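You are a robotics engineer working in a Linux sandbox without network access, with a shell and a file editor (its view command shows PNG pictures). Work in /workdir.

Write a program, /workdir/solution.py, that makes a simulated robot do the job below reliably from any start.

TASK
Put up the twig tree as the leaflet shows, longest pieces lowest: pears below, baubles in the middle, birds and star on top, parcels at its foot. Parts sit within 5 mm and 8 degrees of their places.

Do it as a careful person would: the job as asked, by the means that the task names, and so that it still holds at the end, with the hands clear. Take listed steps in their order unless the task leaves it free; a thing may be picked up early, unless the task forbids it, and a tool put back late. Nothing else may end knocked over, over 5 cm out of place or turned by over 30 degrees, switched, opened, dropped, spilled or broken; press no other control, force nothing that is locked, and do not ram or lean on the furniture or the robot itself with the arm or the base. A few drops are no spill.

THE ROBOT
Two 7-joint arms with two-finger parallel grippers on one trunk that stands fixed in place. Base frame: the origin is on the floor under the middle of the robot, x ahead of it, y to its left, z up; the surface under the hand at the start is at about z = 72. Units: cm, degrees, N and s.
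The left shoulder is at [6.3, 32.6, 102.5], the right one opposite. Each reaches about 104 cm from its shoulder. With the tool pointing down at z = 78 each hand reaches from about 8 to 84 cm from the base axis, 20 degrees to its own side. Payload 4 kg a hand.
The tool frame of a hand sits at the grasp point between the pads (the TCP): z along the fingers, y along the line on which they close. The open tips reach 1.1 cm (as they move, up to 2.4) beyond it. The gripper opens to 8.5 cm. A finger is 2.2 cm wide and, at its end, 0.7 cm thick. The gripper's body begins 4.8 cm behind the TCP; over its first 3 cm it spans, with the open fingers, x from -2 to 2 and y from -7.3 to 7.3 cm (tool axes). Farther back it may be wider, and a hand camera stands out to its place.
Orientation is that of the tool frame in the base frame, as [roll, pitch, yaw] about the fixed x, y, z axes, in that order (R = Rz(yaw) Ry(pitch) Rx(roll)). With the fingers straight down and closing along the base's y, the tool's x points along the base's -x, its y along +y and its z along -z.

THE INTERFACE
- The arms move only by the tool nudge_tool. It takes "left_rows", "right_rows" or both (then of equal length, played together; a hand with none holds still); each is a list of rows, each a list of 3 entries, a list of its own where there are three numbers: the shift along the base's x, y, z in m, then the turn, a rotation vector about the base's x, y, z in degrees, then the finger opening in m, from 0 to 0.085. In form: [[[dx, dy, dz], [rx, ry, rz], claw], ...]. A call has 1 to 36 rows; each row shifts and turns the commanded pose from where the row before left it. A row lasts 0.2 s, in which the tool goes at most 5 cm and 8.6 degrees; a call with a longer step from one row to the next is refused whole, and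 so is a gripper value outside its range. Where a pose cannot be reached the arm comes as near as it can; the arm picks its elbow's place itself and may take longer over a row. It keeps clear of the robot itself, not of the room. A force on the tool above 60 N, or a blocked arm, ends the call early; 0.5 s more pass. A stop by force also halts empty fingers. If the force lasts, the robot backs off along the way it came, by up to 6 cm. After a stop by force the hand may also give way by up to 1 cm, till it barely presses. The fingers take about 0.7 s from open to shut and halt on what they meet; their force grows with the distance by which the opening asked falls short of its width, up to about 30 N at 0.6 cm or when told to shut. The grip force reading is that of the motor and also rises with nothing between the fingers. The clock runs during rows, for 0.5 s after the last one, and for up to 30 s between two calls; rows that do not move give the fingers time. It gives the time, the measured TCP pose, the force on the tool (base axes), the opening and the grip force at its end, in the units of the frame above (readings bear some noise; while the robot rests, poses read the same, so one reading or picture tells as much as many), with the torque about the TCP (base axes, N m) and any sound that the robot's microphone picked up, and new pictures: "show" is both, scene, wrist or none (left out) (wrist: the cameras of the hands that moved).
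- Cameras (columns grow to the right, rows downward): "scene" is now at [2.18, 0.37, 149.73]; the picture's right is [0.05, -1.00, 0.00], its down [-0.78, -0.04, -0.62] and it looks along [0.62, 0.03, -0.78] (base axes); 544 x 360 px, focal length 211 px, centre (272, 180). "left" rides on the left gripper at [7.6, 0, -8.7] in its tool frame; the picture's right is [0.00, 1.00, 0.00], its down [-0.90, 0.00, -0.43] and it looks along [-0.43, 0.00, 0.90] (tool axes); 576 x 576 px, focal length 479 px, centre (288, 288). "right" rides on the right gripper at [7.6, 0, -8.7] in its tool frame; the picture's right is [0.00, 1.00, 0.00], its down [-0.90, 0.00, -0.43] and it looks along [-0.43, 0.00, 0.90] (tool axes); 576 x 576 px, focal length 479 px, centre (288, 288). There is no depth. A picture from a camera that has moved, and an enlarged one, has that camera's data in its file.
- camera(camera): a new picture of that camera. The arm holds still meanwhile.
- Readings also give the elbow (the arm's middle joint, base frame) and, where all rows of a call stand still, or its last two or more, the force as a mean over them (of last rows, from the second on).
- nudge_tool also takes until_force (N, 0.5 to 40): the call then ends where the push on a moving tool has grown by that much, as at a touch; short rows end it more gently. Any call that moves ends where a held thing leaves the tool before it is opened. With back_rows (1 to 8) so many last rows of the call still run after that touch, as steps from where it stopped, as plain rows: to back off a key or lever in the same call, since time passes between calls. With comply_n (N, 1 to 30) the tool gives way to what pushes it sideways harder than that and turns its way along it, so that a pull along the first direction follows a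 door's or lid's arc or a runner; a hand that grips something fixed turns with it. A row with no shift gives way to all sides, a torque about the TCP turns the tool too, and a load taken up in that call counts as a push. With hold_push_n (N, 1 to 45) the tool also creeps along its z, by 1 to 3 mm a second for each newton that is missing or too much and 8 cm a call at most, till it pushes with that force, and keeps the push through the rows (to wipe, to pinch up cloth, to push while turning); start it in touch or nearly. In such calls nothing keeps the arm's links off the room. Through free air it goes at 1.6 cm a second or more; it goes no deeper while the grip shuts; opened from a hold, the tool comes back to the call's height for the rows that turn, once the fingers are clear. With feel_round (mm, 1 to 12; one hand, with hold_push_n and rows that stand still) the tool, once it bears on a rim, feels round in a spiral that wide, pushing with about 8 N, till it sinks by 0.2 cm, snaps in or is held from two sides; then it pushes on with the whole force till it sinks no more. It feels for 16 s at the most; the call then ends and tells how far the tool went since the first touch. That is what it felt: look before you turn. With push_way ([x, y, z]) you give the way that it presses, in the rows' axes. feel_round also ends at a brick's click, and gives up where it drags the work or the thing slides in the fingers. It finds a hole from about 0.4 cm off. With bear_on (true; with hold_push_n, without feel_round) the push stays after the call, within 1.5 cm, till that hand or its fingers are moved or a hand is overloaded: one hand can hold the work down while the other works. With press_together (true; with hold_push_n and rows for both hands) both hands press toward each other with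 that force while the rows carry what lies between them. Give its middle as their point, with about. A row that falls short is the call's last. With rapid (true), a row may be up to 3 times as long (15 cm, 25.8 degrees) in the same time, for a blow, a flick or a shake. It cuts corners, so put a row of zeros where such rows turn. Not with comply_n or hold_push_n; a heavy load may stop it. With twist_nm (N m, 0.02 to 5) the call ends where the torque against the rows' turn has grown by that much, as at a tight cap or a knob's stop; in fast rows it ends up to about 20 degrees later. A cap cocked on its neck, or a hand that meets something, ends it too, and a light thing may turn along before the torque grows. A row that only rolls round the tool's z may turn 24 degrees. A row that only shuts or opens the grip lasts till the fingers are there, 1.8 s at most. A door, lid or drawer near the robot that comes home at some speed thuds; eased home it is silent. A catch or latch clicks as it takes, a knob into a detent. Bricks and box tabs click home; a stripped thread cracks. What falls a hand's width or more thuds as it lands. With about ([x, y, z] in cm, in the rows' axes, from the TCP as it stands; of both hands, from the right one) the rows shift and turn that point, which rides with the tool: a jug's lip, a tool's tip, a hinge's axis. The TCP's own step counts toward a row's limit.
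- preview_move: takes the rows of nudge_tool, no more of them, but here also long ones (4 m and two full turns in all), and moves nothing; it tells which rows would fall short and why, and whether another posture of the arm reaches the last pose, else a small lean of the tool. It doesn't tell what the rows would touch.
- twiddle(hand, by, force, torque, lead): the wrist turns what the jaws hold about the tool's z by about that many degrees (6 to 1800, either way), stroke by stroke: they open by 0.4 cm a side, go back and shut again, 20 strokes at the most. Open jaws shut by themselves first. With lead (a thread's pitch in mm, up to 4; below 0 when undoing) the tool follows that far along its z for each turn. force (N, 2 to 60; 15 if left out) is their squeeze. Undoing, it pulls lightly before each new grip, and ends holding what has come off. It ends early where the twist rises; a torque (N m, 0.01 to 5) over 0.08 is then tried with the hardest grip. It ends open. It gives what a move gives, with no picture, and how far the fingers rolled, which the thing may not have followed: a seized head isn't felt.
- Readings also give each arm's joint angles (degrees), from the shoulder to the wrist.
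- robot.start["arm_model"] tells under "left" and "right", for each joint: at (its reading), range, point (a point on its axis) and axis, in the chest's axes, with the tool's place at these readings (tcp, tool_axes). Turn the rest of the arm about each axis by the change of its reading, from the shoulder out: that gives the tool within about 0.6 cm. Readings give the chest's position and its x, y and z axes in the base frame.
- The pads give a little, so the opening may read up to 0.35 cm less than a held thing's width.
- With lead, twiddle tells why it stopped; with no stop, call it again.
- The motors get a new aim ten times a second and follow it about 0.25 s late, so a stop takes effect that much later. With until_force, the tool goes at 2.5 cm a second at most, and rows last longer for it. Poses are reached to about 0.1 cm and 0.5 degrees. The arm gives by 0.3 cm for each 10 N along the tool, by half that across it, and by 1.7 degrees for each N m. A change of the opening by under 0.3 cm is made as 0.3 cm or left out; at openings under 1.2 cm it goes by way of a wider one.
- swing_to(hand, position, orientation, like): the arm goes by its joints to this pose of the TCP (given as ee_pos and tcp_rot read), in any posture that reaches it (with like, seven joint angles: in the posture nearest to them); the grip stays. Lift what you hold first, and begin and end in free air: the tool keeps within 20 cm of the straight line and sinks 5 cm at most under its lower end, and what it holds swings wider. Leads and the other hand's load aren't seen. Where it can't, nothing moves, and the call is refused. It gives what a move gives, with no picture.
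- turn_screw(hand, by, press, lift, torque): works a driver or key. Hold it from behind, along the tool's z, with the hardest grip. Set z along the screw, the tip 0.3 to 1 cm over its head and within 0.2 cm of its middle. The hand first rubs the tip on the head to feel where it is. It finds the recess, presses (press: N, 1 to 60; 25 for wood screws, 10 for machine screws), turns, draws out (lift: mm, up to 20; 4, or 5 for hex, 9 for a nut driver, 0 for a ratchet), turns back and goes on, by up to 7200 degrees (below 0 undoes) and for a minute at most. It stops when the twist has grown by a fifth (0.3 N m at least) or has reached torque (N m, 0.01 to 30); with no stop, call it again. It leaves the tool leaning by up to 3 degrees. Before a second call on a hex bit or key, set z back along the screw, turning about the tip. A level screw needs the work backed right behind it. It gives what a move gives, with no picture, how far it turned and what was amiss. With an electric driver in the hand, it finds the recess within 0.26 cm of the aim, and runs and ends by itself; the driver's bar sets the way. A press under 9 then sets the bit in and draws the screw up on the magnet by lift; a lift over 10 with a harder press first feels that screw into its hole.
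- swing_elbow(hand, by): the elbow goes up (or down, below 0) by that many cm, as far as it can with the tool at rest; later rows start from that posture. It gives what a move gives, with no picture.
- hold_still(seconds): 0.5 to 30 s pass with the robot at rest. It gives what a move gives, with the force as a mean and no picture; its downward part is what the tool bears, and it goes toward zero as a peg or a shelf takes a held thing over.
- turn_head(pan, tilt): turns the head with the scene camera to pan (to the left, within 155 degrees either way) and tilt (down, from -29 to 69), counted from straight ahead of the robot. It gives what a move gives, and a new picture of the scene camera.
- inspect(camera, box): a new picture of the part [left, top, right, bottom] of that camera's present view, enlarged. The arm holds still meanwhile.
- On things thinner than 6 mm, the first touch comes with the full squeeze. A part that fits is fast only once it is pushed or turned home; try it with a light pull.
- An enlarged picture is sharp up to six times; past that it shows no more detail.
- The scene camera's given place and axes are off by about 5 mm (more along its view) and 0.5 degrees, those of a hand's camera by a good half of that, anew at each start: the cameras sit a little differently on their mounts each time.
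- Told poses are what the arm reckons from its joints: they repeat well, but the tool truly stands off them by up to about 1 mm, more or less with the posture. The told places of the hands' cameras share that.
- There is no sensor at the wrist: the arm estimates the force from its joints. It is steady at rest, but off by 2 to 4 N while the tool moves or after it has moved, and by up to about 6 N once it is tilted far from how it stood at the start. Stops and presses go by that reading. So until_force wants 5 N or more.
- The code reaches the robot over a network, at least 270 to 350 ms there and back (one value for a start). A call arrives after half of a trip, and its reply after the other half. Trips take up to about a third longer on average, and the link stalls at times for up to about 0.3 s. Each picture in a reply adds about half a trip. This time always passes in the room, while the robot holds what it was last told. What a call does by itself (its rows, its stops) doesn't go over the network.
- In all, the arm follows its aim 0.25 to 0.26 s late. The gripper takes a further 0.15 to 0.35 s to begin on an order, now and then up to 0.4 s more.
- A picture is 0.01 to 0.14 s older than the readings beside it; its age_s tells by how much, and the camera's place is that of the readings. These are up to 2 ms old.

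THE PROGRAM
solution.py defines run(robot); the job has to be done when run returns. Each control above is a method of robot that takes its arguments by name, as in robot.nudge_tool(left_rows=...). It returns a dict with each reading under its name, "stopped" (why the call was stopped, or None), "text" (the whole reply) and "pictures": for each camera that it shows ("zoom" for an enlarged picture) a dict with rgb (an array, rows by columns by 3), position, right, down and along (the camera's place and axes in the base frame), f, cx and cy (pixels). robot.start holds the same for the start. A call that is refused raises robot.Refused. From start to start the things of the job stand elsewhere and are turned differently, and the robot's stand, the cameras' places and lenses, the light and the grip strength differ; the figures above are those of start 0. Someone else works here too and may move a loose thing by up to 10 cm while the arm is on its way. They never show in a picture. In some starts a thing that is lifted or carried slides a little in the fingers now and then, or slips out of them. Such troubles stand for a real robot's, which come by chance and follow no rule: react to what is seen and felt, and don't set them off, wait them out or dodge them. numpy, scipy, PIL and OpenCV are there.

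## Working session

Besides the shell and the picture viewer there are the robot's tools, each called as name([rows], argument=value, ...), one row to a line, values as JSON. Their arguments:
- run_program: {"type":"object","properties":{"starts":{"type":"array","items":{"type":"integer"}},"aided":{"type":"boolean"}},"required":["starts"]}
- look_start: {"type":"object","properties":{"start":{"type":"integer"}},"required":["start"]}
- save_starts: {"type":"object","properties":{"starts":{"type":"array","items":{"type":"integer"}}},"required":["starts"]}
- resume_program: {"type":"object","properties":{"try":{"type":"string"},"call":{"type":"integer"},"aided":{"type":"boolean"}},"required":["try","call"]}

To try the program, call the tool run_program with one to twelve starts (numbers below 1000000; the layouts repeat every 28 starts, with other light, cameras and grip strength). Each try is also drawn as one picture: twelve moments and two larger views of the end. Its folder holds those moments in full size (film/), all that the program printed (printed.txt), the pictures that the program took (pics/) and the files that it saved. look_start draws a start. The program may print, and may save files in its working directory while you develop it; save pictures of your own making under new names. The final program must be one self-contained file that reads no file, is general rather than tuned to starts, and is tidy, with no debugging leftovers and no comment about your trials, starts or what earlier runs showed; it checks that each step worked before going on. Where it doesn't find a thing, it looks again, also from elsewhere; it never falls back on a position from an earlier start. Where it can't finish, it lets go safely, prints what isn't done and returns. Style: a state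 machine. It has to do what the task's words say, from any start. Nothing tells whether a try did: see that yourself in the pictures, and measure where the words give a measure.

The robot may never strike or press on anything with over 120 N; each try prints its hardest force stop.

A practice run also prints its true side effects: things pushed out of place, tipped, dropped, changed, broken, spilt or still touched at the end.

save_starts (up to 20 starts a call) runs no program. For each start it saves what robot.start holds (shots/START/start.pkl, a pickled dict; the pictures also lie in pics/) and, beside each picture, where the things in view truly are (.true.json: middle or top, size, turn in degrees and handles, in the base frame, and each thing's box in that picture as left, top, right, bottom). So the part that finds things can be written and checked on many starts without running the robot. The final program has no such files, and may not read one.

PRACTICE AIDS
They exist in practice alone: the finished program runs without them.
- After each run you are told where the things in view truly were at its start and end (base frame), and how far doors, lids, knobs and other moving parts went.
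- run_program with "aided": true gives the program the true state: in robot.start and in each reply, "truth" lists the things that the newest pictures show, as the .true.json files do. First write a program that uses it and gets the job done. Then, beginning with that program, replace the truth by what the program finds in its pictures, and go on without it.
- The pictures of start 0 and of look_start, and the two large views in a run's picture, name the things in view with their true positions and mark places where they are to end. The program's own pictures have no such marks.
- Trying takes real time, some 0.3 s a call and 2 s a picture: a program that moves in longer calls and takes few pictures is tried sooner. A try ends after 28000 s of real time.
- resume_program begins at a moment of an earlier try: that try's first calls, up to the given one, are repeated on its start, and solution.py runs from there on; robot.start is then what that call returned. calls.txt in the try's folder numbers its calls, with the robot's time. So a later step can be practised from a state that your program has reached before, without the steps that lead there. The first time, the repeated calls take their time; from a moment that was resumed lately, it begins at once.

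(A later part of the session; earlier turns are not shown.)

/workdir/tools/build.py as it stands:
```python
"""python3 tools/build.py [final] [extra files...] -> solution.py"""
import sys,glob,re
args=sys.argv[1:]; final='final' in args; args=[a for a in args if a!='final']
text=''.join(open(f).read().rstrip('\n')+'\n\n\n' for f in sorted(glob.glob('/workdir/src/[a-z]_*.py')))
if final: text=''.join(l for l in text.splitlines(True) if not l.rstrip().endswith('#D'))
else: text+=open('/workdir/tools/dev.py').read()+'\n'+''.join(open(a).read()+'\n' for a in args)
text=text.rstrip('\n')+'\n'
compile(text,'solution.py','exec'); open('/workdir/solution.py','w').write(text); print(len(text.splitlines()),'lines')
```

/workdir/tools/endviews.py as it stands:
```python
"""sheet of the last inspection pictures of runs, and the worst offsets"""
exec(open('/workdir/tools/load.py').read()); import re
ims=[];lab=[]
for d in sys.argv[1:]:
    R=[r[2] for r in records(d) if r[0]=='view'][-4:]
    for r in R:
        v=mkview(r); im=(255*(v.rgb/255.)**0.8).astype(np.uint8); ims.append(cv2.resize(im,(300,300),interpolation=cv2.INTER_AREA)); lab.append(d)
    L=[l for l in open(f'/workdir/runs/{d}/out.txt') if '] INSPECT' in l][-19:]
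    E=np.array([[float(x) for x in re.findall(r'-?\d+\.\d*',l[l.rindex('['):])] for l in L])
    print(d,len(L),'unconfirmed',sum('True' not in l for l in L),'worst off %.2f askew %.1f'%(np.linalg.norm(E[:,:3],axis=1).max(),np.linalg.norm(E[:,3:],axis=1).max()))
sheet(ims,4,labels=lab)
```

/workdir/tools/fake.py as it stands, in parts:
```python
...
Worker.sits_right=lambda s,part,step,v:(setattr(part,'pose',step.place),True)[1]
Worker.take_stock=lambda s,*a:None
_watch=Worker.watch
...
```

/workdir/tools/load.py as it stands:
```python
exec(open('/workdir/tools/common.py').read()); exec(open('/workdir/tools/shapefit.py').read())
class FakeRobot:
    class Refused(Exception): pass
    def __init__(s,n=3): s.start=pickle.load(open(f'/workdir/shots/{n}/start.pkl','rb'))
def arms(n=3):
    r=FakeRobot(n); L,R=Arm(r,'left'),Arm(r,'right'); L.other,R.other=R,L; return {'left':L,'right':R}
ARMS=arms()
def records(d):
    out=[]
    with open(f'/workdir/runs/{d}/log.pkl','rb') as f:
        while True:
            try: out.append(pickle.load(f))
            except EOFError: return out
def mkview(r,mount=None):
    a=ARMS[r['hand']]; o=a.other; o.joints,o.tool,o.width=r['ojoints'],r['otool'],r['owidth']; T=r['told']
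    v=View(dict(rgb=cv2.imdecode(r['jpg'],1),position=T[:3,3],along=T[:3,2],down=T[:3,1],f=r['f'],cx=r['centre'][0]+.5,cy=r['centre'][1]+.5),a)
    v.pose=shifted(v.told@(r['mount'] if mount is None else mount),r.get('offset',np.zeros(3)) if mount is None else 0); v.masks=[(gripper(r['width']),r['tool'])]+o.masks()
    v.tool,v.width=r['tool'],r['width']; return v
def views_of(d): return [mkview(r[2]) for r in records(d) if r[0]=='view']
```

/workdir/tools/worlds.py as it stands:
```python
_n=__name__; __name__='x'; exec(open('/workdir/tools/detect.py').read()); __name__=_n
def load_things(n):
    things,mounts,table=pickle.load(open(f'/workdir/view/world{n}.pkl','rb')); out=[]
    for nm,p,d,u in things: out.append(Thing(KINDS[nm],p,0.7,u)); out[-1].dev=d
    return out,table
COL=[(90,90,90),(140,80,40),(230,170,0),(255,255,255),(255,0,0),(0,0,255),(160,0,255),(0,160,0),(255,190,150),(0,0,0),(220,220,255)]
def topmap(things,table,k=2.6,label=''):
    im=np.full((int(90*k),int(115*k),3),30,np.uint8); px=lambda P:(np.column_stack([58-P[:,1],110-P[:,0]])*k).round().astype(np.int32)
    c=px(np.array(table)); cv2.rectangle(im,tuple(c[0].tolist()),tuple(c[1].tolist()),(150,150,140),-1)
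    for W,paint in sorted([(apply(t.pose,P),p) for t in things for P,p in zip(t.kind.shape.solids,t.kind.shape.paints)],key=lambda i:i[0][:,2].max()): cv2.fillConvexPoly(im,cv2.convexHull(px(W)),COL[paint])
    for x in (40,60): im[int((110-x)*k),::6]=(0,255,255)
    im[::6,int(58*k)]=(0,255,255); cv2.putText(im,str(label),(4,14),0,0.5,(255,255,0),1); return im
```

```bash
cd /workdir && sed -i 's/Worker.take_stock=lambda s,\*a:None/Worker.take_stock=lambda s,*a,**k:None/' tools/fake.py && python3 tools/build.py && (timeout 500 python3 tools/fake.py 3 7 > /tmp/f1.txt 2>&1 & timeout 500 python3 tools/fake.py 12 20 > /tmp/f2.txt 2>&1; wait); tail -n 8 /tmp/f1.txt /tmp/f2.txt | cut -c1-220
```

```text
2712 lines
==> /tmp/f1.txt <==
3 24s [47. -8.] [47. -8.] put 0 ho 3 swing4 elbow40 rows2480 cal5 insp44 The tree is up.
7 28s [71. -6.] [53. -6.] put 3 ho 3 swing4 rows2672 elbow43 cal5 insp44 The tree is up.

==> /tmp/f2.txt <==
12 28s [59.  6.] [55.  4.] put 1 ho 5 swing4 rows2675 elbow33 cal5 insp44 The tree is up.
20 21s [67. -5.] [57. -1.] put 2 ho 4 swing4 rows2695 elbow32 cal5 insp44 The tree is up.
```

```bash
cd /workdir && cat src/j_job.py src/i_work.py
```

```text
# ---------------------------------------------------------------------------
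# The job, as a state machine.
# ---------------------------------------------------------------------------

State = enum.Enum("State", "PREPARE SURVEY CHOOSE MAKE_ROOM MOVE_BASE REARRANGE PICK_UP CARRY HAND_OVER SEAT "
                           "VERIFY PUT_DOWN RECOVER LOOK_AGAIN INSPECT FINISH DONE")
MOST_TROUBLES, MOST_STATES, MOST_SURVEYS, MOST_SHIFTS = 40, 700, 5, 8
AWKWARD = 8.5


class Job:
    """Each state is a method that does its part and returns the next state. Trouble leads to RECOVER."""

    def __init__(self, robot):
        self.worker = Worker(robot)
        self.scene, self.planner, self.arms = self.worker.scene, self.worker.planner, self.worker.arms
        self.site = self.pick = self.step = self.exchange = self.trouble = self.suspect = None
        self.placed, self.views = None, []
        self.room_made = self.inspected = False
        self.stuck, self.unsure = [], []
        self.troubles = self.surveys = self.hauls = self.fumbles = 0
        self.shifts = collections.Counter()

    def run(self):
        state = State.PREPARE
        for count in itertools.count():
            if state is State.DONE:
                return
            if self.troubles > MOST_TROUBLES or count > MOST_STATES:
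                state = State.FINISH
            DEV.log("==", state.name, self.step.kind.name if self.step else "")  #D
            try:
                state = getattr(self, state.name.lower())()
            except (Trouble, ValueError, LookupError) as trouble:
                DEV.log("!! TROUBLE", trouble, "" if isinstance(trouble, Trouble) else traceback.format_exc())  #D
                self.troubles += 1
                self.trouble, state = trouble, State.DONE if state is State.FINISH else State.RECOVER

    @property
    def holder(self):
        return next((arm for arm in self.arms if arm.load), None)

    def prepare(self):
        """Takes the hands aside, where each camera has a look at its fingers."""
        for arm in self.arms:
            arm.swing(pose((40, 42 * arm.side, 100), DOWN))
        for arm in self.arms:
            arm.look_at_fingers()
        return State.SURVEY

    def survey(self):
        """Looks over the whole table."""
        if self.surveys >= MOST_SURVEYS:
            return State.FINISH
        self.surveys += 1
        views = self.worker.survey_views(self.surveys - 1)
        if not self.scene.base:
            self.worker.calibrate(views)
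        self.worker.take_stock(views, *self.scene.table, least=PLAUSIBLE)
        self.unsure = [part for part in self.scene.loose if part.merit < SURE]
        return State.CHOOSE

    def choose(self):
        """Picks the next step of the leaflet and the part for it."""
        scene = self.scene
        if self.holder:
            return State.CARRY
        if not all(arm.fingers for arm in self.arms):
            return State.PREPARE
        if self.unsure:
            self.suspect = self.unsure.pop().centre
            return State.LOOK_AGAIN
        if not self.room_made:
            incomplete = self.surveys == 1 and self.worker.missing(PARTS + RACKS + [LEAFLET])
            return State.SURVEY if incomplete or not scene.base else State.MAKE_ROOM
        scene.claim()
        steps = scene.open_steps()
        if not steps:
            return State.FINISH if self.inspected else State.INSPECT
        options = [(self.planner.pick_for(part, step), step)
                   for step in steps for part in scene.loose if part.kind is step.kind]
        if not options:
            return State.SURVEY
        self.pick, self.step = min(options, key=lambda option: option[0].cost)
        DEV.log("options", [round(float(o[0].cost), 1) for o in options])  #D
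        return State.PICK_UP if self.pick.cost < AWKWARD else State.REARRANGE

    def rearrange(self):
        """The next part lies badly: moves it, or what hems it in, to a better place."""
        scene, planner = self.scene, self.planner
        parts = [part for part in scene.loose if part.kind in [step.kind for step in scene.open_steps()]]
        movable = [part for part in parts if self.shifts[part.kind] < MOST_SHIFTS]
        pick = cheapest(map(planner.any_pick, movable))
        if np.isfinite(self.pick.cost) and (np.isinf(pick.cost) or self.pick.thing in self.shifts):
            return State.PICK_UP
        if np.isinf(pick.cost):
            near = [thing for part in parts for thing in planner.hemming(part) if not self.shifts[thing]]
            pick = cheapest(map(planner.any_pick, near))
        if np.isinf(pick.cost):
            pick = cheapest(map(planner.makeshift_pick, movable))
        if np.isinf(pick.cost):
            self.suspect = parts[0].centre
            raise Trouble(f"the {parts[0].kind.name} cannot be gripped where it lies")
        return self.shift(pick)

    def shift(self, pick):
        self.pick, self.step = pick, None
        return State.PICK_UP

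    def make_room(self):
        """Clears the way for the base to a site within easy reach, and takes away what the tree would shut in."""
        scene, planner = self.scene, self.planner
        self.site = planner.site(self.stuck) if self.hauls < 3 else scene.base.pose[:3, 3]
        DEV.log("site", self.site, scene.base.pose[:3, 3])  #D
        if np.linalg.norm(self.site - scene.base.pose[:3, 3]) > 1:
            in_the_way = planner.in_the_way(self.site)
            if not in_the_way:
                return State.MOVE_BASE
            pick = cheapest(planner.any_pick(part) for part in in_the_way if self.shifts[part] < 2)
            if np.isfinite(pick.cost):
                return self.shift(pick)
            self.stuck += in_the_way
            return State.MAKE_ROOM
        for part in scene.loose:
            to_come = scene.clouds_to_come(max(step.stage for step in scene.steps if step.kind is part.kind))
            later = planner.any_pick(part, to_come).cost
            if later > 3 and self.shifts[part] < 2:
                pick = planner.any_pick(part)
                if pick.cost < later - 2:
                    return self.shift(pick)
        self.room_made = True
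        return State.CHOOSE

    def move_base(self):
        pick = self.planner.haul(self.site)
        self.hauls += 1
        DEV.log("haul", pick.cost, pick.arm and pick.arm.name)  #D
        if np.isfinite(pick.cost) and self.worker.take(pick):
            self.worker.draw_base(pick.arm, self.site)
        return State.CHOOSE

    def pick_up(self):
        DEV.log("pick", self.pick.thing.kind.name, self.pick.thing.pose[:3, 3], round(float(self.pick.cost), 1), self.pick.arm.name, self.pick.hold.width, self.pick.hold.gape, (self.pick.thing.pose @ self.pick.hold.tool)[:3, 2])  #D
        if not self.worker.take(self.pick):
            return State.CHOOSE
        self.worker.lift(self.pick.arm)
        self.fumbles = 0
        return State.CARRY

    def carry(self):
        """Decides where the held part goes: to its place, to the other hand, or back onto the table."""
        arm = self.holder
        if not self.step or self.fumbles > 3 or self.step not in self.scene.open_steps():
            return State.PUT_DOWN
        cost, hold = self.planner.berth(arm, self.step.place) if arm.hold.firm else (np.inf, None)
        if np.isfinite(cost):
            arm.hold = hold
            return State.SEAT
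        self.exchange = self.planner.handing(arm, self.step)
        return State.HAND_OVER if np.isfinite(self.exchange.cost) else State.PUT_DOWN

    def hand_over(self):
        self.fumbles += 1
        self.worker.hand_over(self.holder, self.exchange)
        return State.CARRY

    def seat(self):
        self.fumbles += 1
        self.placed, self.inspected = self.holder.load, False
        self.views = self.worker.seat(self.holder, self.step)
        return State.VERIFY

    def verify(self):
        if not self.worker.sits_right(self.placed, self.step, self.views):
            raise Astray(self.placed)
        self.step.part, self.step.sound = self.placed, True
        return State.CHOOSE

    def put_down(self):
        self.shifts.update([self.holder.load, self.holder.load.kind])
        self.worker.put_down(self.holder, self.site)
        return State.CHOOSE

    def recover(self):
        """Frees the hands, and works out what has to be looked for."""
        worker, astray = self.worker, getattr(self.trouble, "thing", None)
        if astray:
            self.suspect = astray.centre
        for arm in self.arms:
            if arm.load:
                arm.grip(0)
            if arm.load and not arm.holds_on():
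                self.suspect, arm.load = arm.tool[:3, 3], None
        if worker.aim:
            self.planner.failed.append(worker.aim)
            worker.back_off(worker.aim[0])
        if astray and len(self.scene.tree) > 1 and astray in self.scene.tree + [self.placed]:
            return State.INSPECT
        return State.CHOOSE if self.suspect is None else State.LOOK_AGAIN

    def look_again(self):
        """Looks closely at a part of the table, and then at the tree if it stands near."""
        centre, self.suspect = np.r_[self.suspect[:2], TABLE + 1], None
        if self.holder:
            self.worker.park(self.holder)
        self.worker.take_stock(self.worker.views_around(centre), centre[:2] - 16, centre[:2] + 16)
        near_tree = self.scene.base and np.linalg.norm(self.scene.base.centre - centre) < 16
        return State.INSPECT if near_tree and len(self.scene.tree) > 4 else State.CHOOSE

    def inspect(self):
        self.suspect = None
        if self.holder:
            self.worker.park(self.holder)
        self.worker.inspect_tree()
        self.inspected = True
        return State.CHOOSE

    def finish(self):
        """Puts down what is still held, takes the hands away and tells what is not done."""
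        for arm in self.arms:
            for _ in range(3):
                try:
                    if arm.load and arm.holds_on():
                        self.worker.put_down(arm, self.site)
                    self.worker.park(arm)
                    break
                except Trouble as trouble:
                    self.planner.failed.append(self.worker.aim)
                    print(f"The {arm.name} arm is not yet clear: {trouble}.")
        undone = [step.kind.name for step in self.scene.steps if not (step.part and step.sound)]
        print(f"Not in place: {', '.join(undone)}." if undone else "The tree is up.")
        return State.DONE


def run(robot):
    Job(robot).run()
# ---------------------------------------------------------------------------
# What the two arms can do: move about, look, take, hand over, seat and put down.
# ---------------------------------------------------------------------------

GUARD = 12.0


class Astray(Trouble):
    """A thing is not where it was thought to be."""

    def __init__(self, thing):
        super().__init__(f"the {thing.kind.name} is not where it was")
        self.thing = thing


def must(stopped):
    if stopped:
        raise Trouble(f"a move was stopped: {stopped}")


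class Worker:
    """The two arms at work in the scene."""

    def __init__(self, robot):
        self.arms = left, right = [Arm(robot, "left"), Arm(robot, "right")]
        left.other, right.other = right, left
        self.scene = Scene()
        self.planner = Planner(self.scene, self.arms)
        self.aim = None

    # Moving.

    def route(self, arm, goal, then=(), tries=None):
        """A way to the goal, if the other arm leaves the hand room there and at the pose that follows."""
        other = Clutter(arm.other.clouds(), free=True)
        if min(other.hand_room(arm, tool) for tool in [goal, *then[:1]]) < 1.5:
            return None
        return Router(arm, goal, self.scene.clutter(more=arm.other.clouds())).route(then, tries)

    def drive(self, arm, route):
        """Goes along a route, with a rest at each corner. The elbow is swung where a leg asks for it."""
        path = []
        for posture, leg in route:
            if path and (posture is not None or not leg):
                must(arm.play(path))
                DEV.log("drive", arm.name, len(path), gap(arm.tool, path[-1]), arm.joints, round(arm.swivel(arm.joints)))  #D
                off, askew = gap(arm.tool, path[-1])
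                if off > 0.8 or askew > 3:
                    raise Trouble(f"the {arm.name} arm fell short of its aim")
                path = []
            if posture is not None:
                arm.set_elbow(posture)
            path += path[-1:] + leg

    def travel(self, arm, goal, then=(), make_way=True):
        """Takes the hand to a pose. If there is no way, the other arm and then this one go home first."""
        self.aim = arm, goal
        for parked in [None] + [arm.other] * make_way + [arm]:
            if parked:
                self.park(parked)
            route = self.route(arm, goal, then, tries=22 if make_way and not parked else None)
            if route:
                return self.drive(arm, route)
        raise Trouble(f"the {arm.name} arm finds no way")

    def park(self, arm):
        """Takes the arm to its home, in its usual posture."""
        if gap(arm.tool, arm.home)[0] < 1 and abs(arm.swivel(arm.joints) - SWIVEL) < 20:
            return
        route = self.route(arm, arm.home)
        if route:
            return self.drive(arm, route)
        DEV.log("swing home", arm.name)  #D
        above = shifted(arm.tool, max(106 - arm.tool[2, 3], 0) * EZ + 0.4 * (arm.home - arm.tool)[:3, 3] * [1, 1, 0])
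        route = self.route(arm, above)
        if route:
            self.drive(arm, route)
        arm.swing(shifted(arm.home, 8 * EZ))
        must(arm.slide(arm.home, 4))

    def back_off(self, arm):
        """Draws the hand back or up, whichever is clearer."""
        def room(way):
            return round(min(clutter.hand_room(arm, tool) for tool in glide(arm.tool, way, 1.2)), 1)

        clutter = self.scene.clutter(more=arm.other.clouds())
        ways = [shifted(arm.tool, LIFT * EZ), backed(arm.tool, LIFT)][::1 if arm.load else -1]
        arm.slide(max(ways, key=room), 1.0, until_force=25)

    # Looking.

    def view_from(self, arm, points, distances, azimuths, elevations, across=(0, 0, 0)):
        """Takes the hand's camera to where it sees these points, from one of these sides (the first are preferred),
        looking across a direction if it can. Tells whether it got there."""
        sides = list(itertools.product(distances, azimuths, elevations))
        eyes = [points.mean(0) + distance * bearing(azimuth, elevation) for distance, azimuth, elevation in sides]
        costs = [0.05 * abs(distance - distances[0]) + 0.04 * abs(elevation - elevations[0])
                 + 2 * (bearing(azimuth, elevation) @ across) ** 2 for distance, azimuth, elevation in sides]
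        for tool in itertools.islice(self.planner.viewpoints(arm, points, eyes, costs), 0, 40, 3):
< truncated lines 336-389 >
..., 80), (PARTS, 72.15, top)):
            wanted = self.missing(wanted)
            if wanted:
                found = search(views, (*low, bottom), (*high, top), scene.table, wanted, scene.things)
                DEV.log("found", [(t.kind.name, round(t.merit, 2), t.pose[:3, 3]) for t in found], "of", len(wanted))  #D
                scene.add([thing for thing in found if thing.merit > least])

    def find_again(self, thing, views, low, high):
        """Forgets a part that is gone from its place; the base or a rack is followed to its new place."""
        scene = self.scene
        if not thing.kind.flat:
            return scene.things.remove(thing)
        riders = scene.tree if thing is scene.base else [thing]
        known = [other for other in scene.things if other.kind.flat and other not in riders]
        for found in search(views, (*low, 73), (*high, 77.5), scene.table, [thing.kind], known):
            motion = found.pose @ inv(thing.pose)
            for rider in riders:
                rider.pose = motion @ rider.pose

    def missing(self, kinds):
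        kinds = list(kinds)
        for thing in self.scene.things + [arm.load for arm in self.arms if arm.load]:
            if thing.kind in kinds:
                kinds.remove(thing.kind)
        return kinds

    def base_views(self, arm, base):
        """Pictures of the base from the robot's side of it, in ways that differ widely."""
        self.park(arm.other)
        points, views = apply(base.pose, ring(7, 2, 6)), []
        for swing, elevation in ((-65, 40), (-30, 72), (0, 38), (45, 52), (0, 84)):
            azimuths = 180 + arm.side * swing + np.array([0, -12, 12])
            if self.view_from(arm, points, (27, 33), azimuths, np.minimum(elevation + np.array([0, 8, -6, 16]), 88)):
                views.append(arm.picture())
        return views

    def calibrate(self, views):
        """Finds the table and the base in these views, and adjusts both hands so that they see the base alike."""
        table = table_outline(views)
        base = next(iter(search(views, (*table[0], 73), (*table[1], 77.5), table, [BASE], [])), None)
        if not base:
            raise Trouble("the base is not to be seen")
        places = [arm.sight_base(base, self.base_views(arm, base)) for arm in self.arms]
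        if gap(*places)[0] > 0.8:
            raise Trouble("the base has moved")
        middle = np.r_[np.mean(places, axis=0)[:2, 3], TABLE]
        for arm, place in zip(self.arms, places):
            arm.offset = middle - place[:3, 3]
            arm.tool = shifted(arm.tool, arm.offset)
        DEV.log("offsets", [arm.offset for arm in self.arms], [yaw_of(p) for p in places])  #D
        for view in views:
            view.pose = view.hand.corrected(view.told)
        base.pose = yawed(yaw_of(places[0]), middle)
        self.scene.table = table
        self.scene.add([base])

    def held_body(self, arm, views):
        """What the arm holds, ready to be fitted: the pads fix it across, but it may slide and turn along them."""
        if not arm.holds_on():
            raise Trouble(f"the {arm.load.kind.name} has slipped out")
        across, askew = (0.04, 0.6) if arm.hold.flush else (0.08, 5.0)
        return Body(arm.load.kind.shape, arm.tool @ inv(arm.hold.squared()), views,
                    (0.25, across, 0.25, askew, 6, askew), arm.tool[:3, :3], arm.hold.spot)

    @staticmethod
    def bearer_body(step, views):
        """The part that a step's part goes on, ready to be fitted. The joints below it leave it some play."""
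        bearer, joint = step.parent.part, step.offset[:3, 3]
        slack = (0.25, 0.25, 0.1, 0.4, 0.4, 2) if bearer.kind is BASE else (0.3, 0.3, 0.15, 1, 1, 3)
        return Body(bearer.kind.shape, levelled(bearer.pose, joint), views, slack, pivot=joint)

    def measure(self, arm, views, step=None):
        """Finds how a part sits in the arm's hand and, for a step, where its place is. Tells whether it is seen."""
        bodies = [self.held_body(arm, views)] + ([self.bearer_body(step, views)] if step else [])
        locate(bodies, self.scene.solids([step and step.parent.part]), [view for view in views if view.hand is not arm])
        if step and bodies[1].score > DOUBTFUL:
            step.parent.part.pose = bodies[1].pose
        elif step and bodies[1].seen > 2 * GLIMPSE:
            raise Astray(step.parent.part)
        if bodies[0].score > DOUBTFUL:
            arm.hold = arm.hold.found_at(inv(arm.load.kind.like(bodies[0].pose, bodies[0].first)) @ arm.tool)
        return bodies[0].score > DOUBTFUL

    # Handling.

    @staticmethod
    def close_in(arm, grasp):
        """Brings the open fingers in along their length."""
        near = backed(grasp, 4)
        must(arm.play(glide(arm.tool, near, 1) + glide(near, grasp, 0.5), until_force=GUARD))

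    @staticmethod
    def close_on(arm, thing, hold):
        """Shuts the fingers, and checks by their opening that they have the thing."""
        arm.grip(0)
        DEV.log("grip", arm.name, thing.kind.name, hold.width, arm.width, arm.force)  #D
        if not max(hold.width - 0.5, 0.2) < arm.width < hold.width + 0.5:
            arm.grip(hold.gape)
            raise Trouble(f"the fingers missed the {thing.kind.name}")
        arm.load, arm.hold = thing, hold

    def let_go(self, arm, back=STANDOFF):
        """Opens the fingers and draws them back."""
        arm.grip(arm.hold.gape)
        arm.load = None
        must(arm.slide(backed(arm.tool, back), 1.5))

    def take(self, pick):
        """Looks at a thing from near by and grips it. Does nothing, and tells so, if it lies otherwise than planned."""
        _, arm, thing, hold = pick
        planned = thing.pose @ hold.tool
        arm.opening = hold.gape
        self.travel(arm, backed(planned, STANDOFF), [planned, shifted(planned, LIFT * EZ)])
        if not self.confirm(thing, [arm.picture(thing.centre, thing.kind.shape.radius + 2)]):
            raise Astray(thing)
        grasp = lifted_clear(thing.pose @ hold.tool, hold.width, hold.gape, TABLE + 0.12)
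        if gap(grasp, planned)[0] > 0.5 or gap(grasp, planned)[1] > 6:
            return False
        self.close_in(arm, grasp)
        self.close_on(arm, thing, hold.found_at(inv(thing.pose) @ grasp))
        return True

    def lift(self, arm):
        self.scene.things.remove(arm.load)
        first = shifted(arm.tool, 2 * EZ)
        must(arm.play(glide(arm.tool, first, 0.5) + glide(first, shifted(arm.tool, LIFT * EZ), 1.3)))

    def draw_base(self, arm, site):
        """Takes most of the weight off the held base, draws it to the site and lets go."""
        base, start = self.scene.base, arm.tool
        end = shifted(start, (site - base.pose[:3, 3]) * [1, 1, 0])
        up, over = shifted(start, 0.7 * EZ), shifted(end, 0.7 * EZ)
        arm.play(glide(start, up, 0.3) + glide(up, over, 0.8) + glide(over, end, 0.3) + [end] * 2)
        self.scene.move_tree(pose((arm.tool - start)[:3, 3] * [1, 1, 0]))
        self.let_go(arm, STANDOFF + 3)
        if not self.confirm(base, [arm.picture()], (0.6, 0.6, 0.06, 0.2, 0.2, 8)):
            raise Astray(base)

    def hand_over(self, giver, exchange):
        taker, thing, taken = giver.other, giver.load, exchange.taken
        shape, meeting = thing.kind.shape, exchange.place @ giver.hold.tool
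        self.travel(giver, meeting, [backed(meeting, STANDOFF)])
        self.measure(giver, [giver.picture()])
        taker.opening = taken.gape
        planned = giver.load_pose @ taken.tool
        self.travel(taker, backed(planned, STANDOFF), make_way=False)
        views = [taker.picture(apply(giver.load_pose, shape.centre), shape.radius + 1.5), giver.picture()]
        body = Body(shape, giver.load_pose, views, (0.25, 0.25, 0.25, 5, 5, 5), pivot=giver.hold.spot)
        locate([body], self.scene.solids(), views[1:])
        if body.score < DOUBTFUL or not giver.holds_on():
            raise Trouble(f"the {thing.kind.name} is not held as it should be")
        place = thing.kind.like(body.pose, body.first)
        giver.hold = giver.hold.found_at(inv(place) @ views[1].pose @ inv(CAMERA @ giver.mount))
        grasp = place @ taken.tool
        giving_hand = Clutter([(apply(place @ giver.hold.tool, gripper(giver.width).skin(0.6)), 0.0)], free=True)
        if min(giving_hand.room(gripper(taken.gape), backed(grasp, by)) for by in (0, 2, 4)) < 0.1:
            raise Trouble(f"the {thing.kind.name} has moved too close to the fingers that hold it")
        self.close_in(taker, grasp)
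        self.close_on(taker, thing, taken)
        self.let_go(giver)

    def watch(self, arm, step):
        """Takes the other hand to where it sees the joint from the side. Tells whether it could."""
        joint = apply(step.place, (0, 0, 0.3))
        points = np.vstack([joint + ring(1.0, 0.3, 6), joint + ring(1.0, step.depth + 0.6, 6)])
        own_sight = unit(joint - (arm.tool @ CAMERA)[:3, 3])
        return self.view_from(arm.other, points, (26, 32, 21), range(0, 360, 15), (18, 28, 38, 48), own_sight)

    @staticmethod
    def joint_views(arm, step, watched):
        middle = apply(step.place, step.kind.shape.centre * [0.6, 0, 0.5])
        return [arm.picture()] + ([arm.other.picture(middle, 0.6 * step.kind.shape.radius + 2.5)] if watched else [])

    def seat(self, arm, step):
        """Lines the held part up over its place by sight, pushes it home and lets go. Returns views of the result."""
        def over(height):
            return shifted(step.place @ arm.hold.tool, height * EZ)

        def off_by(height):
            return gap(arm.load_pose, shifted(step.place, height * EZ))

        part, hover, misses = arm.load, step.depth + 0.6, 0
        self.travel(arm, over(LIFT), [over(0)])
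        self.measure(arm, [arm.picture()], step)
        must(arm.slide(over(hover), 0.5, until_force=GUARD))
        watched = self.watch(arm, step)
        for _ in range(8):
            if not self.measure(arm, self.joint_views(arm, step, watched), step):
                raise Trouble(f"the {part.kind.name} is not held as it should be")
            off, askew = off_by(hover)
            DEV.log("hover", show(inv(shifted(step.place, hover * EZ)) @ arm.load_pose))  #D
            if self.scene.clutter().room(gripper(arm.hold.gape), over(0), table=False) < -0.05:
                raise Trouble(f"the {part.kind.name} has slid so that the fingers would not fit in")
            if off < 0.25 and askew < 2.5:
                home = self.push_home(arm, step, feel=misses > 0)
                if home and self.measure(arm, self.joint_views(arm, step, watched), step) and off_by(0)[0] < 0.25:
                    break
                misses += 1
                must(arm.slide(shifted(arm.tool, (over(hover) - arm.tool)[2, 3] * EZ), 0.4))
            must(arm.slide(over(hover), 0.5))
        else:
            raise Trouble(f"the {part.kind.name} does not go in")
        part.pose, part.upright = arm.load_pose, True
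        self.scene.things.append(part)
        self.let_go(arm, 5)
        return self.joint_views(arm, step, watched)

    @staticmethod
    def push_home(arm, step, feel):
        """Lowers the held part into its joint; on the rim it may feel round for the hole. Tells whether it went in."""
        seat = step.place @ arm.hold.tool
        start = shifted(seat, (step.depth + 0.4) * EZ)
        stopped = arm.play([start] * 2 + glide(start, shifted(seat, -0.08 * EZ), 0.2), until_force=8)
        DEV.log("push", stopped, show(inv(step.place) @ arm.load_pose), arm.force)  #D
        if stopped and feel and step.kind not in ORNAMENTS and arm.tool[2, 3] - seat[2, 3] > 0.15:
            arm.play([arm.tool] * 2, hold_push_n=8, feel_round=4, push_way=[0, 0, -1])
            DEV.log("feel", show(inv(step.place) @ arm.load_pose), arm.force, DEV.reply["text"][:300])  #D
        return arm.tool[2, 3] - seat[2, 3] < 0.2

    def sits_right(self, part, step, views):
        """Fits a part, and the one that bears it, to the pictures. Tells whether it sits in its place."""
        bodies = [Body(*part.solid, views, (0.25, 0.25, 0.2, 3, 3, 3), pivot=(0, 0, 0)), self.bearer_body(step, views)]
        locate(bodies, self.scene.solids([part, step.parent.part]), views[1:])
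        for thing, body in zip((part, step.parent.part), bodies):
            if body.score > DOUBTFUL:
                thing.pose = thing.kind.like(body.pose, thing.pose)
        DEV.log("SITS", part.kind.name, show(inv(step.place) @ part.kind.like(part.pose, step.place)))  #D
        return bodies[0].score > DOUBTFUL and step.takes(part.pose)

    def still_sits(self, step, views):
        """Whether a step's part is seen in its place; None if the views show too little of it."""
        step.part.pose = step.kind.like(step.place, step.part.pose)
        there = self.confirm(step.part, views, (0.25, 0.25, 0.2, 2, 2, 3))
        DEV.log("INSPECT", step.kind.name, there, show(inv(step.place) @ step.kind.like(step.part.pose, step.place)))  #D
        return there and step.takes(step.part.pose)

    def inspect_tree(self):
        """Looks at the tree from all round, and once more from other sides if anything seems amiss.
        What no longer sits in its place is looked for, and counts as loose again."""
        scene = self.scene
        top = max(part.centre[2] for part in scene.tree) + 4
        middle = np.r_[scene.base.pose[:2, 3], (TABLE + top) / 2]
        views, doubted = [], [step for step in scene.steps[1:] if step.part]
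        for distance, elevations in ((33, (35, 45, 25, 55)), (28, (60, 50, 70))):
            latest = self.views_around(middle, distance, elevations)
            views += latest
            if self.confirm(scene.base, latest, (0.3, 0.3, 0.1, 0.3, 0.3, 3)) is False:
                self.find_again(scene.base, latest, middle[:2] - 22, middle[:2] + 22)
            doubted = [step for step in doubted if self.still_sits(step, latest) is False]
            if not doubted:
                break
        for step in scene.steps[::-1]:
            step.sound = step not in doubted
            if not step.sound and not any(above.part and above.parent is step for above in scene.steps):
                step.part = None
        self.take_stock(views, middle[:2] - 16, middle[:2] + 16, top + 2)

    def put_down(self, arm, site):
        self.measure(arm, [arm.picture()])
        hold, place = self.planner.resting_place(arm, site)
        thing, tool = arm.load, place @ hold.tool
        self.travel(arm, shifted(tool, LIFT * EZ), [tool])
        arm.slide(shifted(tool, -0.1 * EZ), 0.5, until_force=6)
        if not arm.holds_on():
            raise Trouble(f"the {thing.kind.name} has slipped out")
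        thing.pose, thing.upright = place, place[2, 2] > 0.99
        self.scene.add([thing])
        self.let_go(arm)
        if not self.confirm(thing, [arm.picture(thing.centre, thing.kind.shape.radius + 2)]):
            raise Astray(thing)
```

run_program(starts=[41,43,45,46])

```text
start 41: the program ran to its end; ended at 1162 s after 561 calls; force stops 0; side effects: none; picture: runs/018_start41/film.png
truly, at the start (base frame, cm): tree base middle [58.1, -6.1, 74.6], turned -6.0 degrees; tiny parcel middle [46.4, -38.8, 73.2], turned 122.0 degrees; tiny parcel middle [31.9, -33.9, 73.2], turned -155.0 degrees; tiny parcel middle [46.9, -28.0, 73.2], turned -32.0 degrees; long trunk piece middle [66.5, -20.1, 76.6], turned -90.0 degrees; long branch middle [38.3, 13.1, 73.1], turned -124.0 degrees; tree pear middle [64.8, -26.7, 73.9], turned 163.0 degrees; long branch middle [68.8, 13.8, 72.9], turned 16.0 degrees; tree pear middle [48.6, -45.1, 73.9], turned 94.0 degrees; medium trunk piece middle [47.1, -18.9, 75.3], turned 166.0 degrees; medium branch middle [38.3, -1.4, 72.9], turned -157.0 degrees; tree bauble middle [68.8, -33.1, 73.2], turned -98.0 degrees; medium branch middle [83.5, 34.5, 73.2], turned 19.0 degrees; tree bauble middle [77.6, -36.6, 73.2], turned -115.0 degrees; short trunk piece middle [59.1, -20.1, 75.2], turned -90.0 degrees; short branch middle [46.1, 10.4, 73.1], turned -179.0 degrees
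truly, at the end (base frame, cm): tree base middle [54.4, -4.5, 74.6], turned -9.0 degrees; tiny parcel middle [49.3, -6.7, 74.6], turned 171.0 degrees; tiny parcel middle [53.6, -10.0, 74.6], turned 82.0 degrees; tiny parcel middle [58.7, -8.2, 74.6], turned 82.0 degrees; long trunk piece middle [54.4, -4.5, 79.6], turned 171.0 degrees; long branch middle [60.4, -5.4, 84.8], turned -9.0 degrees; tree pear middle [44.4, -2.9, 88.6], turned -94.0 degrees; long branch middle [48.4, -3.5, 84.8], turned 171.0 degrees; tree pear middle [64.4, -6.1, 88.6], turned -39.0 degrees; medium trunk piece middle [54.4, -4.5, 85.3], turned 80.0 degrees; medium branch middle [55.3, 0.6, 89.9], turned 80.0 degrees; tree bauble middle [53.0, -12.6, 92.9], turned -173.0 degrees; medium branch middle [53.5, -9.5, 89.9], turned -100.0 degrees; tree bauble middle [55.8, 3.6, 92.9], turned -131.0 degrees; short trunk piece middle [54.4, -4.5, 89.6], turned 170.0 degrees; short branch middle [58.5, -5.2, 93.5], turned -10.0 degrees
The tree is up.

start 43: the program ran to its end; ended at 1561 s after 709 calls; force stops 0; side effects: none; picture: runs/018_start43/film.png
truly, at the start (base frame, cm): tree base middle [60.9, 8.6, 74.6], turned 68.0 degrees; tiny parcel middle [45.7, -17.4, 73.2], turned -43.0 degrees; tiny parcel middle [37.6, -28.5, 73.2], turned 39.0 degrees; tiny parcel middle [42.3, -5.9, 73.2], turned -69.0 degrees; long trunk piece middle [68.6, -15.0, 76.0], turned 174.0 degrees; long branch middle [58.3, 43.8, 73.1], turned 146.0 degrees; tree pear middle [66.2, -24.1, 73.9], turned 129.0 degrees; long branch middle [44.9, 16.3, 73.1], turned 83.0 degrees; tree pear middle [71.8, -32.4, 73.9], turned 19.0 degrees; medium trunk piece middle [36.2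, -7.9, 75.3], turned -133.0 degrees; medium branch middle [71.4, 37.5, 73.3], turned 170.0 degrees; tree bauble middle [75.4, -20.2, 73.2], turned -96.0 degrees; medium branch middle [55.9, 28.4, 75.0], turned -8.0 degrees; tree bauble middle [75.4, -26.6, 73.2], turned -100.0 degrees; short trunk piece middle [58.3, -10.2, 75.2], turned -89.0 degrees; short branch middle [74.6, -2.5, 73.1], turned -59.0 degrees
truly, at the end (base frame, cm): tree base middle [55.6, 5.2, 74.6], turned 74.0 degrees; tiny parcel middle [57.2, -0.2, 74.6], turned -106.0 degrees; tiny parcel middle [61.0, 3.8, 74.6], turned 164.0 degrees; tiny parcel middle [59.8, 9.0, 74.6], turned -15.0 degrees; long trunk piece middle [55.6, 5.2, 79.6], turned -106.0 degrees; long branch middle [57.3, 11.1, 84.8], turned 74.0 degrees; tree pear middle [58.3, 14.9, 88.6], turned 103.0 degrees; long branch middle [54.0, -0.6, 84.8], turned -106.0 degrees; tree pear middle [52.9, -4.5, 88.6], turned 133.0 degrees; medium trunk piece middle [55.6, 5.2, 85.3], turned -15.0 degrees; medium branch middle [50.7, 6.6, 89.9], turned 165.0 degrees; tree bauble middle [63.5, 3.0, 92.9], turned -75.0 degrees; medium branch middle [60.6, 3.9, 89.9], turned -15.0 degrees; tree bauble middle [47.7, 7.3, 92.9], turned -86.0 degrees; short trunk piece middle [55.6, 5.2, 89.6], turned 75.0 degrees; short branch middle [54.5, 1.2, 93.5], turned -105.0 degrees
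The tree is up.

start 45: the program ran to its end; ended at 1982 s after 688 calls; force stops 0; side effects: none; picture: runs/018_start45/film.png
truly, at the start (base frame, cm): tree base middle [56.7, 7.5, 74.6], turned 62.0 degrees; tiny parcel middle [38.8, -18.5, 73.2], turned 166.0 degrees; tiny parcel middle [50.6, -28.4, 73.2], turned 73.0 degrees; tiny parcel middle [33.1, -6.3, 73.2], turned -85.0 degrees; long trunk piece middle [66.9, -10.5, 76.6], turned -90.0 degrees; long branch middle [40.5, 34.3, 73.1], turned -134.0 degrees; tree pear middle [68.4, -17.6, 73.9], turned 39.0 degrees; long branch middle [58.1, 26.5, 75.0], turned 87.0 degrees; tree pear middle [80.8, -24.0, 73.9], turned 68.0 degrees; medium trunk piece middle [52.2, -10.5, 75.9], turned -90.0 degrees; medium branch middle [77.4, 33.3, 73.3], turned 136.0 degrees; tree bauble middle [66.3, -23.6, 73.2], turned -87.0 degrees; medium branch middle [70.7, 44.1, 72.9], turned 29.0 degrees; tree bauble middle [74.2, -22.9, 73.2], turned -125.0 degrees; short trunk piece middle [59.5, -10.5, 75.2], turned -90.0 degrees; short branch middle [53.2, 24.8, 75.7], turned -90.0 degrees
truly, at the end (base frame, cm): tree base middle [53.0, 5.9, 74.6], turned 63.0 degrees; tiny parcel middle [53.5, 0.3, 74.6], turned 62.0 degrees; tiny parcel middle [58.0, 3.4, 74.6], turned 63.0 degrees; tiny parcel middle [57.9, 8.9, 74.6], turned -117.0 degrees; long trunk piece middle [53.0, 5.9, 79.6], turned 63.0 degrees; long branch middle [55.8, 11.4, 84.8], turned 63.0 degrees; tree pear middle [48.4, -3.0, 88.6], turned -156.0 degrees; long branch middle [50.2, 0.5, 84.8], turned -117.0 degrees; tree pear middle [57.6, 15.0, 88.6], turned 56.0 degrees; medium trunk piece middle [53.0, 5.9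, 85.3], turned 153.0 degrees; medium branch middle [48.5, 8.3, 89.9], turned 153.0 degrees; tree bauble middle [60.3, 2.2, 92.9], turned -52.0 degrees; medium branch middle [57.6, 3.6, 89.9], turned -27.0 degrees; tree bauble middle [45.7, 9.7, 92.9], turned -178.0 degrees; short trunk piece middle [53.0, 5.9, 89.6], turned -117.0 degrees; short branch middle [51.1, 2.2, 93.5], turned -117.0 degrees
The tree is up.

start 46: the program ran to its end; ended at 1983 s after 1026 calls; force stops 0; side effects: none; picture: runs/018_start46/film.png
truly, at the start (base frame, cm): tree base middle [72.9, -8.6, 74.6], turned -180.0 degrees; tiny parcel middle [43.2, -29.6, 73.2], turned 162.0 degrees; tiny parcel middle [45.3, -50.2, 73.2], turned 129.0 degrees; tiny parcel middle [46.7, -23.0, 73.2], turned 121.0 degrees; long trunk piece middle [71.2, -22.7, 76.6], turned -84.0 degrees; long branch middle [72.8, 5.7, 73.1], turned 179.0 degrees; tree pear middle [73.5, -37.8, 73.9], turned -89.0 degrees; long branch middle [63.8, 28.0, 73.1], turned 20.0 degrees; tree pear middle [70.4, -52.2, 73.9], turned 26.0 degrees; medium trunk piece middle [56.6, -24.1, 75.9], turned -84.0 degrees; medium branch middle [87.1, 19.2, 73.3], turned -27.0 degrees; tree bauble middle [79.6, -31.0, 73.2], turned 119.0 degrees; medium branch middle [52.8, 0.5, 72.9], turned -21.0 degrees; tree bauble middle [68.5, -30.8, 73.2], turned -104.0 degrees; short trunk piece middle [63.9, -23.4, 75.2], turned -84.0 degrees; short branch middle [55.2, -15.4, 73.1], turned -116.0 degrees
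truly, at the end (base frame, cm): tree base middle [51.4, -0.8, 74.6], turned 180.0 degrees; tiny parcel middle [56.2, 2.2, 74.6], turned 0.0 degrees; tiny parcel middle [51.5, 4.9, 74.6], turned -91.0 degrees; tiny parcel middle [46.7, 2.3, 74.6], turned -91.0 degrees; long trunk piece middle [51.4, -0.8, 79.6], turned -1.0 degrees; long branch middle [45.3, -0.8, 84.8], turned 179.0 degrees; tree pear middle [41.2, -0.7, 88.6], turned -140.0 degrees; long branch middle [57.5, -0.9, 84.8], turned -1.0 degrees; tree pear middle [61.6, -0.8, 88.6], turned 161.0 degrees; medium trunk piece middle [51.4, -0.8, 85.3], turned 89.0 degrees; medium branch middle [51.3, -6.0, 89.9], turned -91.0 degrees; tree bauble middle [51.5, 7.3, 92.9], turned 162.0 degrees; medium branch middle [51.5, 4.3, 89.9], turned 89.0 degrees; tree bauble middle [51.3, -9.0, 92.9], turned -153.0 degrees; short trunk piece middle [51.4, -0.8, 89.6], turned -1.0 degrees; short branch middle [55.6, -0.9, 93.5], turned -1.0 degrees
The tree is up.
```

```bash
cd /workdir && for r in runs/018_*; do echo $r; grep TROUBLE $r/out.txt | cut -c1-200; done; python3 tools/endviews.py runs/018_start41 runs/018_start43 runs/018_start45 runs/018_start46
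```

```text
runs/018_start41
[447 945s r1433 c97] !! TROUBLE the fingers missed the bauble 
[450 950s r1442 c98] !! TROUBLE the bauble is not where it was 
runs/018_start43
[121 303s r448 c75] !! TROUBLE the short branch is not where it was 
[267 589s r886 c93] !! TROUBLE a move was stopped: stopped in row 7 (left hand): the held thing left the tool; the commanded pose is now the measured one 
[341 753s r1122 c107] !! TROUBLE a move was stopped: stopped in row 1 (left hand): the held thing left the tool; the commanded pose is now the measured one 
[359 790s r1176 c112] !! TROUBLE a move was stopped: stopped in row 10 (left hand): the held thing left the tool; the commanded pose is now the measured one 
[371 810s r1208 c117] !! TROUBLE the medium branch is not where it was 
[524 1186s r1919 c148] !! TROUBLE the short branch does not go in 
runs/018_start45
[219 464s r680 c45] !! TROUBLE the long branch is not where it was 
[241 535s r807 c85] !! TROUBLE the left arm finds no way 
[244 579s r895 c122] !! TROUBLE the left arm finds no way 
[247 617s r972 c151] !! TROUBLE the left arm finds no way 
[291 729s r1154 c187] !! TROUBLE the left arm finds no way 
[313 792s r1233 c190] !! TROUBLE the medium branch is not where it was 
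[344 851s r1311 c197] !! TROUBLE the medium branch is not where it was 
[360 914s r1477 c260] !! TROUBLE the left arm finds no way 
[363 979s r1662 c331] !! TROUBLE the left arm finds no way 
[366 1044s r1839 c402] !! TROUBLE the left arm finds no way 
[369 1108s r2016 c480] !! TROUBLE the left arm finds no way 
[376 1154s r2083 c481] !! TROUBLE a move was stopped: stopped in row 13 (left hand): the held thing left the tool; the commanded pose is now the measured one 
[420 1251s r2249 c503] !! TROUBLE the left arm finds no way 
[422 1272s r2287 c523] !! TROUBLE the left arm finds no way 
[448 1355s r2420 c546] !! TROUBLE the left arm finds no way 
[451 1380s r2476 c573] !! TROUBLE the left arm finds no way 
[454 1410s r2532 c592] !! TROUBLE the left arm finds no way 
[457 1434s r2579 c610] !! TROUBLE the left arm finds no way 
[494 1521s r2720 c632] !! TROUBLE the left arm finds no way 
[497 1546s r2769 c653] !! TROUBLE the left arm finds no way 
[529 1624s r2889 c670] !! TROUBLE the left arm finds no way 
[531 1645s r2917 c684] !! TROUBLE the left arm finds no way 
[533 1663s r2946 c702] !! TROUBLE the left arm finds no way 
[535 1684s r2972 c716] !! TROUBLE the left arm finds no way 
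runs/018_start46
[325 676s r1028 c61] !! TROUBLE the fingers missed the short branch 
[480 989s r1537 c92] !! TROUBLE a move was stopped: stopped in row 1 (right hand): the held thing left the tool; the commanded pose is now the measured one 
[538 1076s r1733 c104] !! TROUBLE the bauble does not go in 
[584 1130s r1881 c111] !! TROUBLE the bauble does not go in 
[630 1183s r2016 c118] !! TROUBLE the bauble does not go in 
[676 1238s r2150 c126] !! TROUBLE the bauble does not go in 
[734 1318s r2319 c134] !! TROUBLE the bauble does not go in 
[745 1335s r2353 c135] !! TROUBLE the medium branch is not where it was 
[758 1374s r2419 c138] !! TROUBLE a move was stopped: stopped in row 15 (right hand): the held thing left the tool; the commanded pose is now the measured one 
[810 1514s r2643 c177] !! TROUBLE the bauble is not where it was 
[858 1617s r2827 c206] !! TROUBLE the bauble does not go in 
[891 1672s r2941 c219] !! TROUBLE the bauble does not go in 
[924 1725s r3036 c231] !! TROUBLE the bauble does not go in 
[936 1753s r3075 c240] !! TROUBLE the bauble is not where it was Traceback (most recent call last):
  File "/workdir/tools/endviews.py", line 5, in <module>
    R=[r[2] for r in records(d) if r[0]=='view'][-4:]
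                     ~~~~~~~^^^
  File "<string>", line 10, in records
FileNotFoundError: [Errno 2] No such file or directory: '/workdir/runs/runs/018_start41/log.pkl'
```

```bash
cd /workdir && python3 tools/endviews.py 018_start41 018_start43 018_start45 018_start46; cat tools/lg.sh
```

```text
018_start41 19 unconfirmed 0 worst off 0.15 askew 1.9
018_start43 19 unconfirmed 0 worst off 0.14 askew 2.0
018_start45 19 unconfirmed 0 worst off 0.15 askew 1.8
018_start46 19 unconfirmed 0 worst off 0.14 askew 2.0
# lg.sh run from to : compact log between call numbers
awk -v a=$2 -v b=$3 '{n=substr($1,2)+0; if(n>=a&&n<=b) print}' runs/$1/out.txt | grep -v -E "${4:-drive|stopped:}" | sed -E 's/ [0-9]+s r[0-9]+ c[0-9]+\]/]/; s/array\(//g; s/\)+//g; s/\(//g; s/ +/ /g; s/np.float64//g; s/; the commanded.*(\[[^[]*\] \[[^[]*\])$/ \1/; s/the force on the tool changed by as much as was asked/FORCE/; s/\[ /[/g; s/ ,/,/g' | cut -c1-230
```

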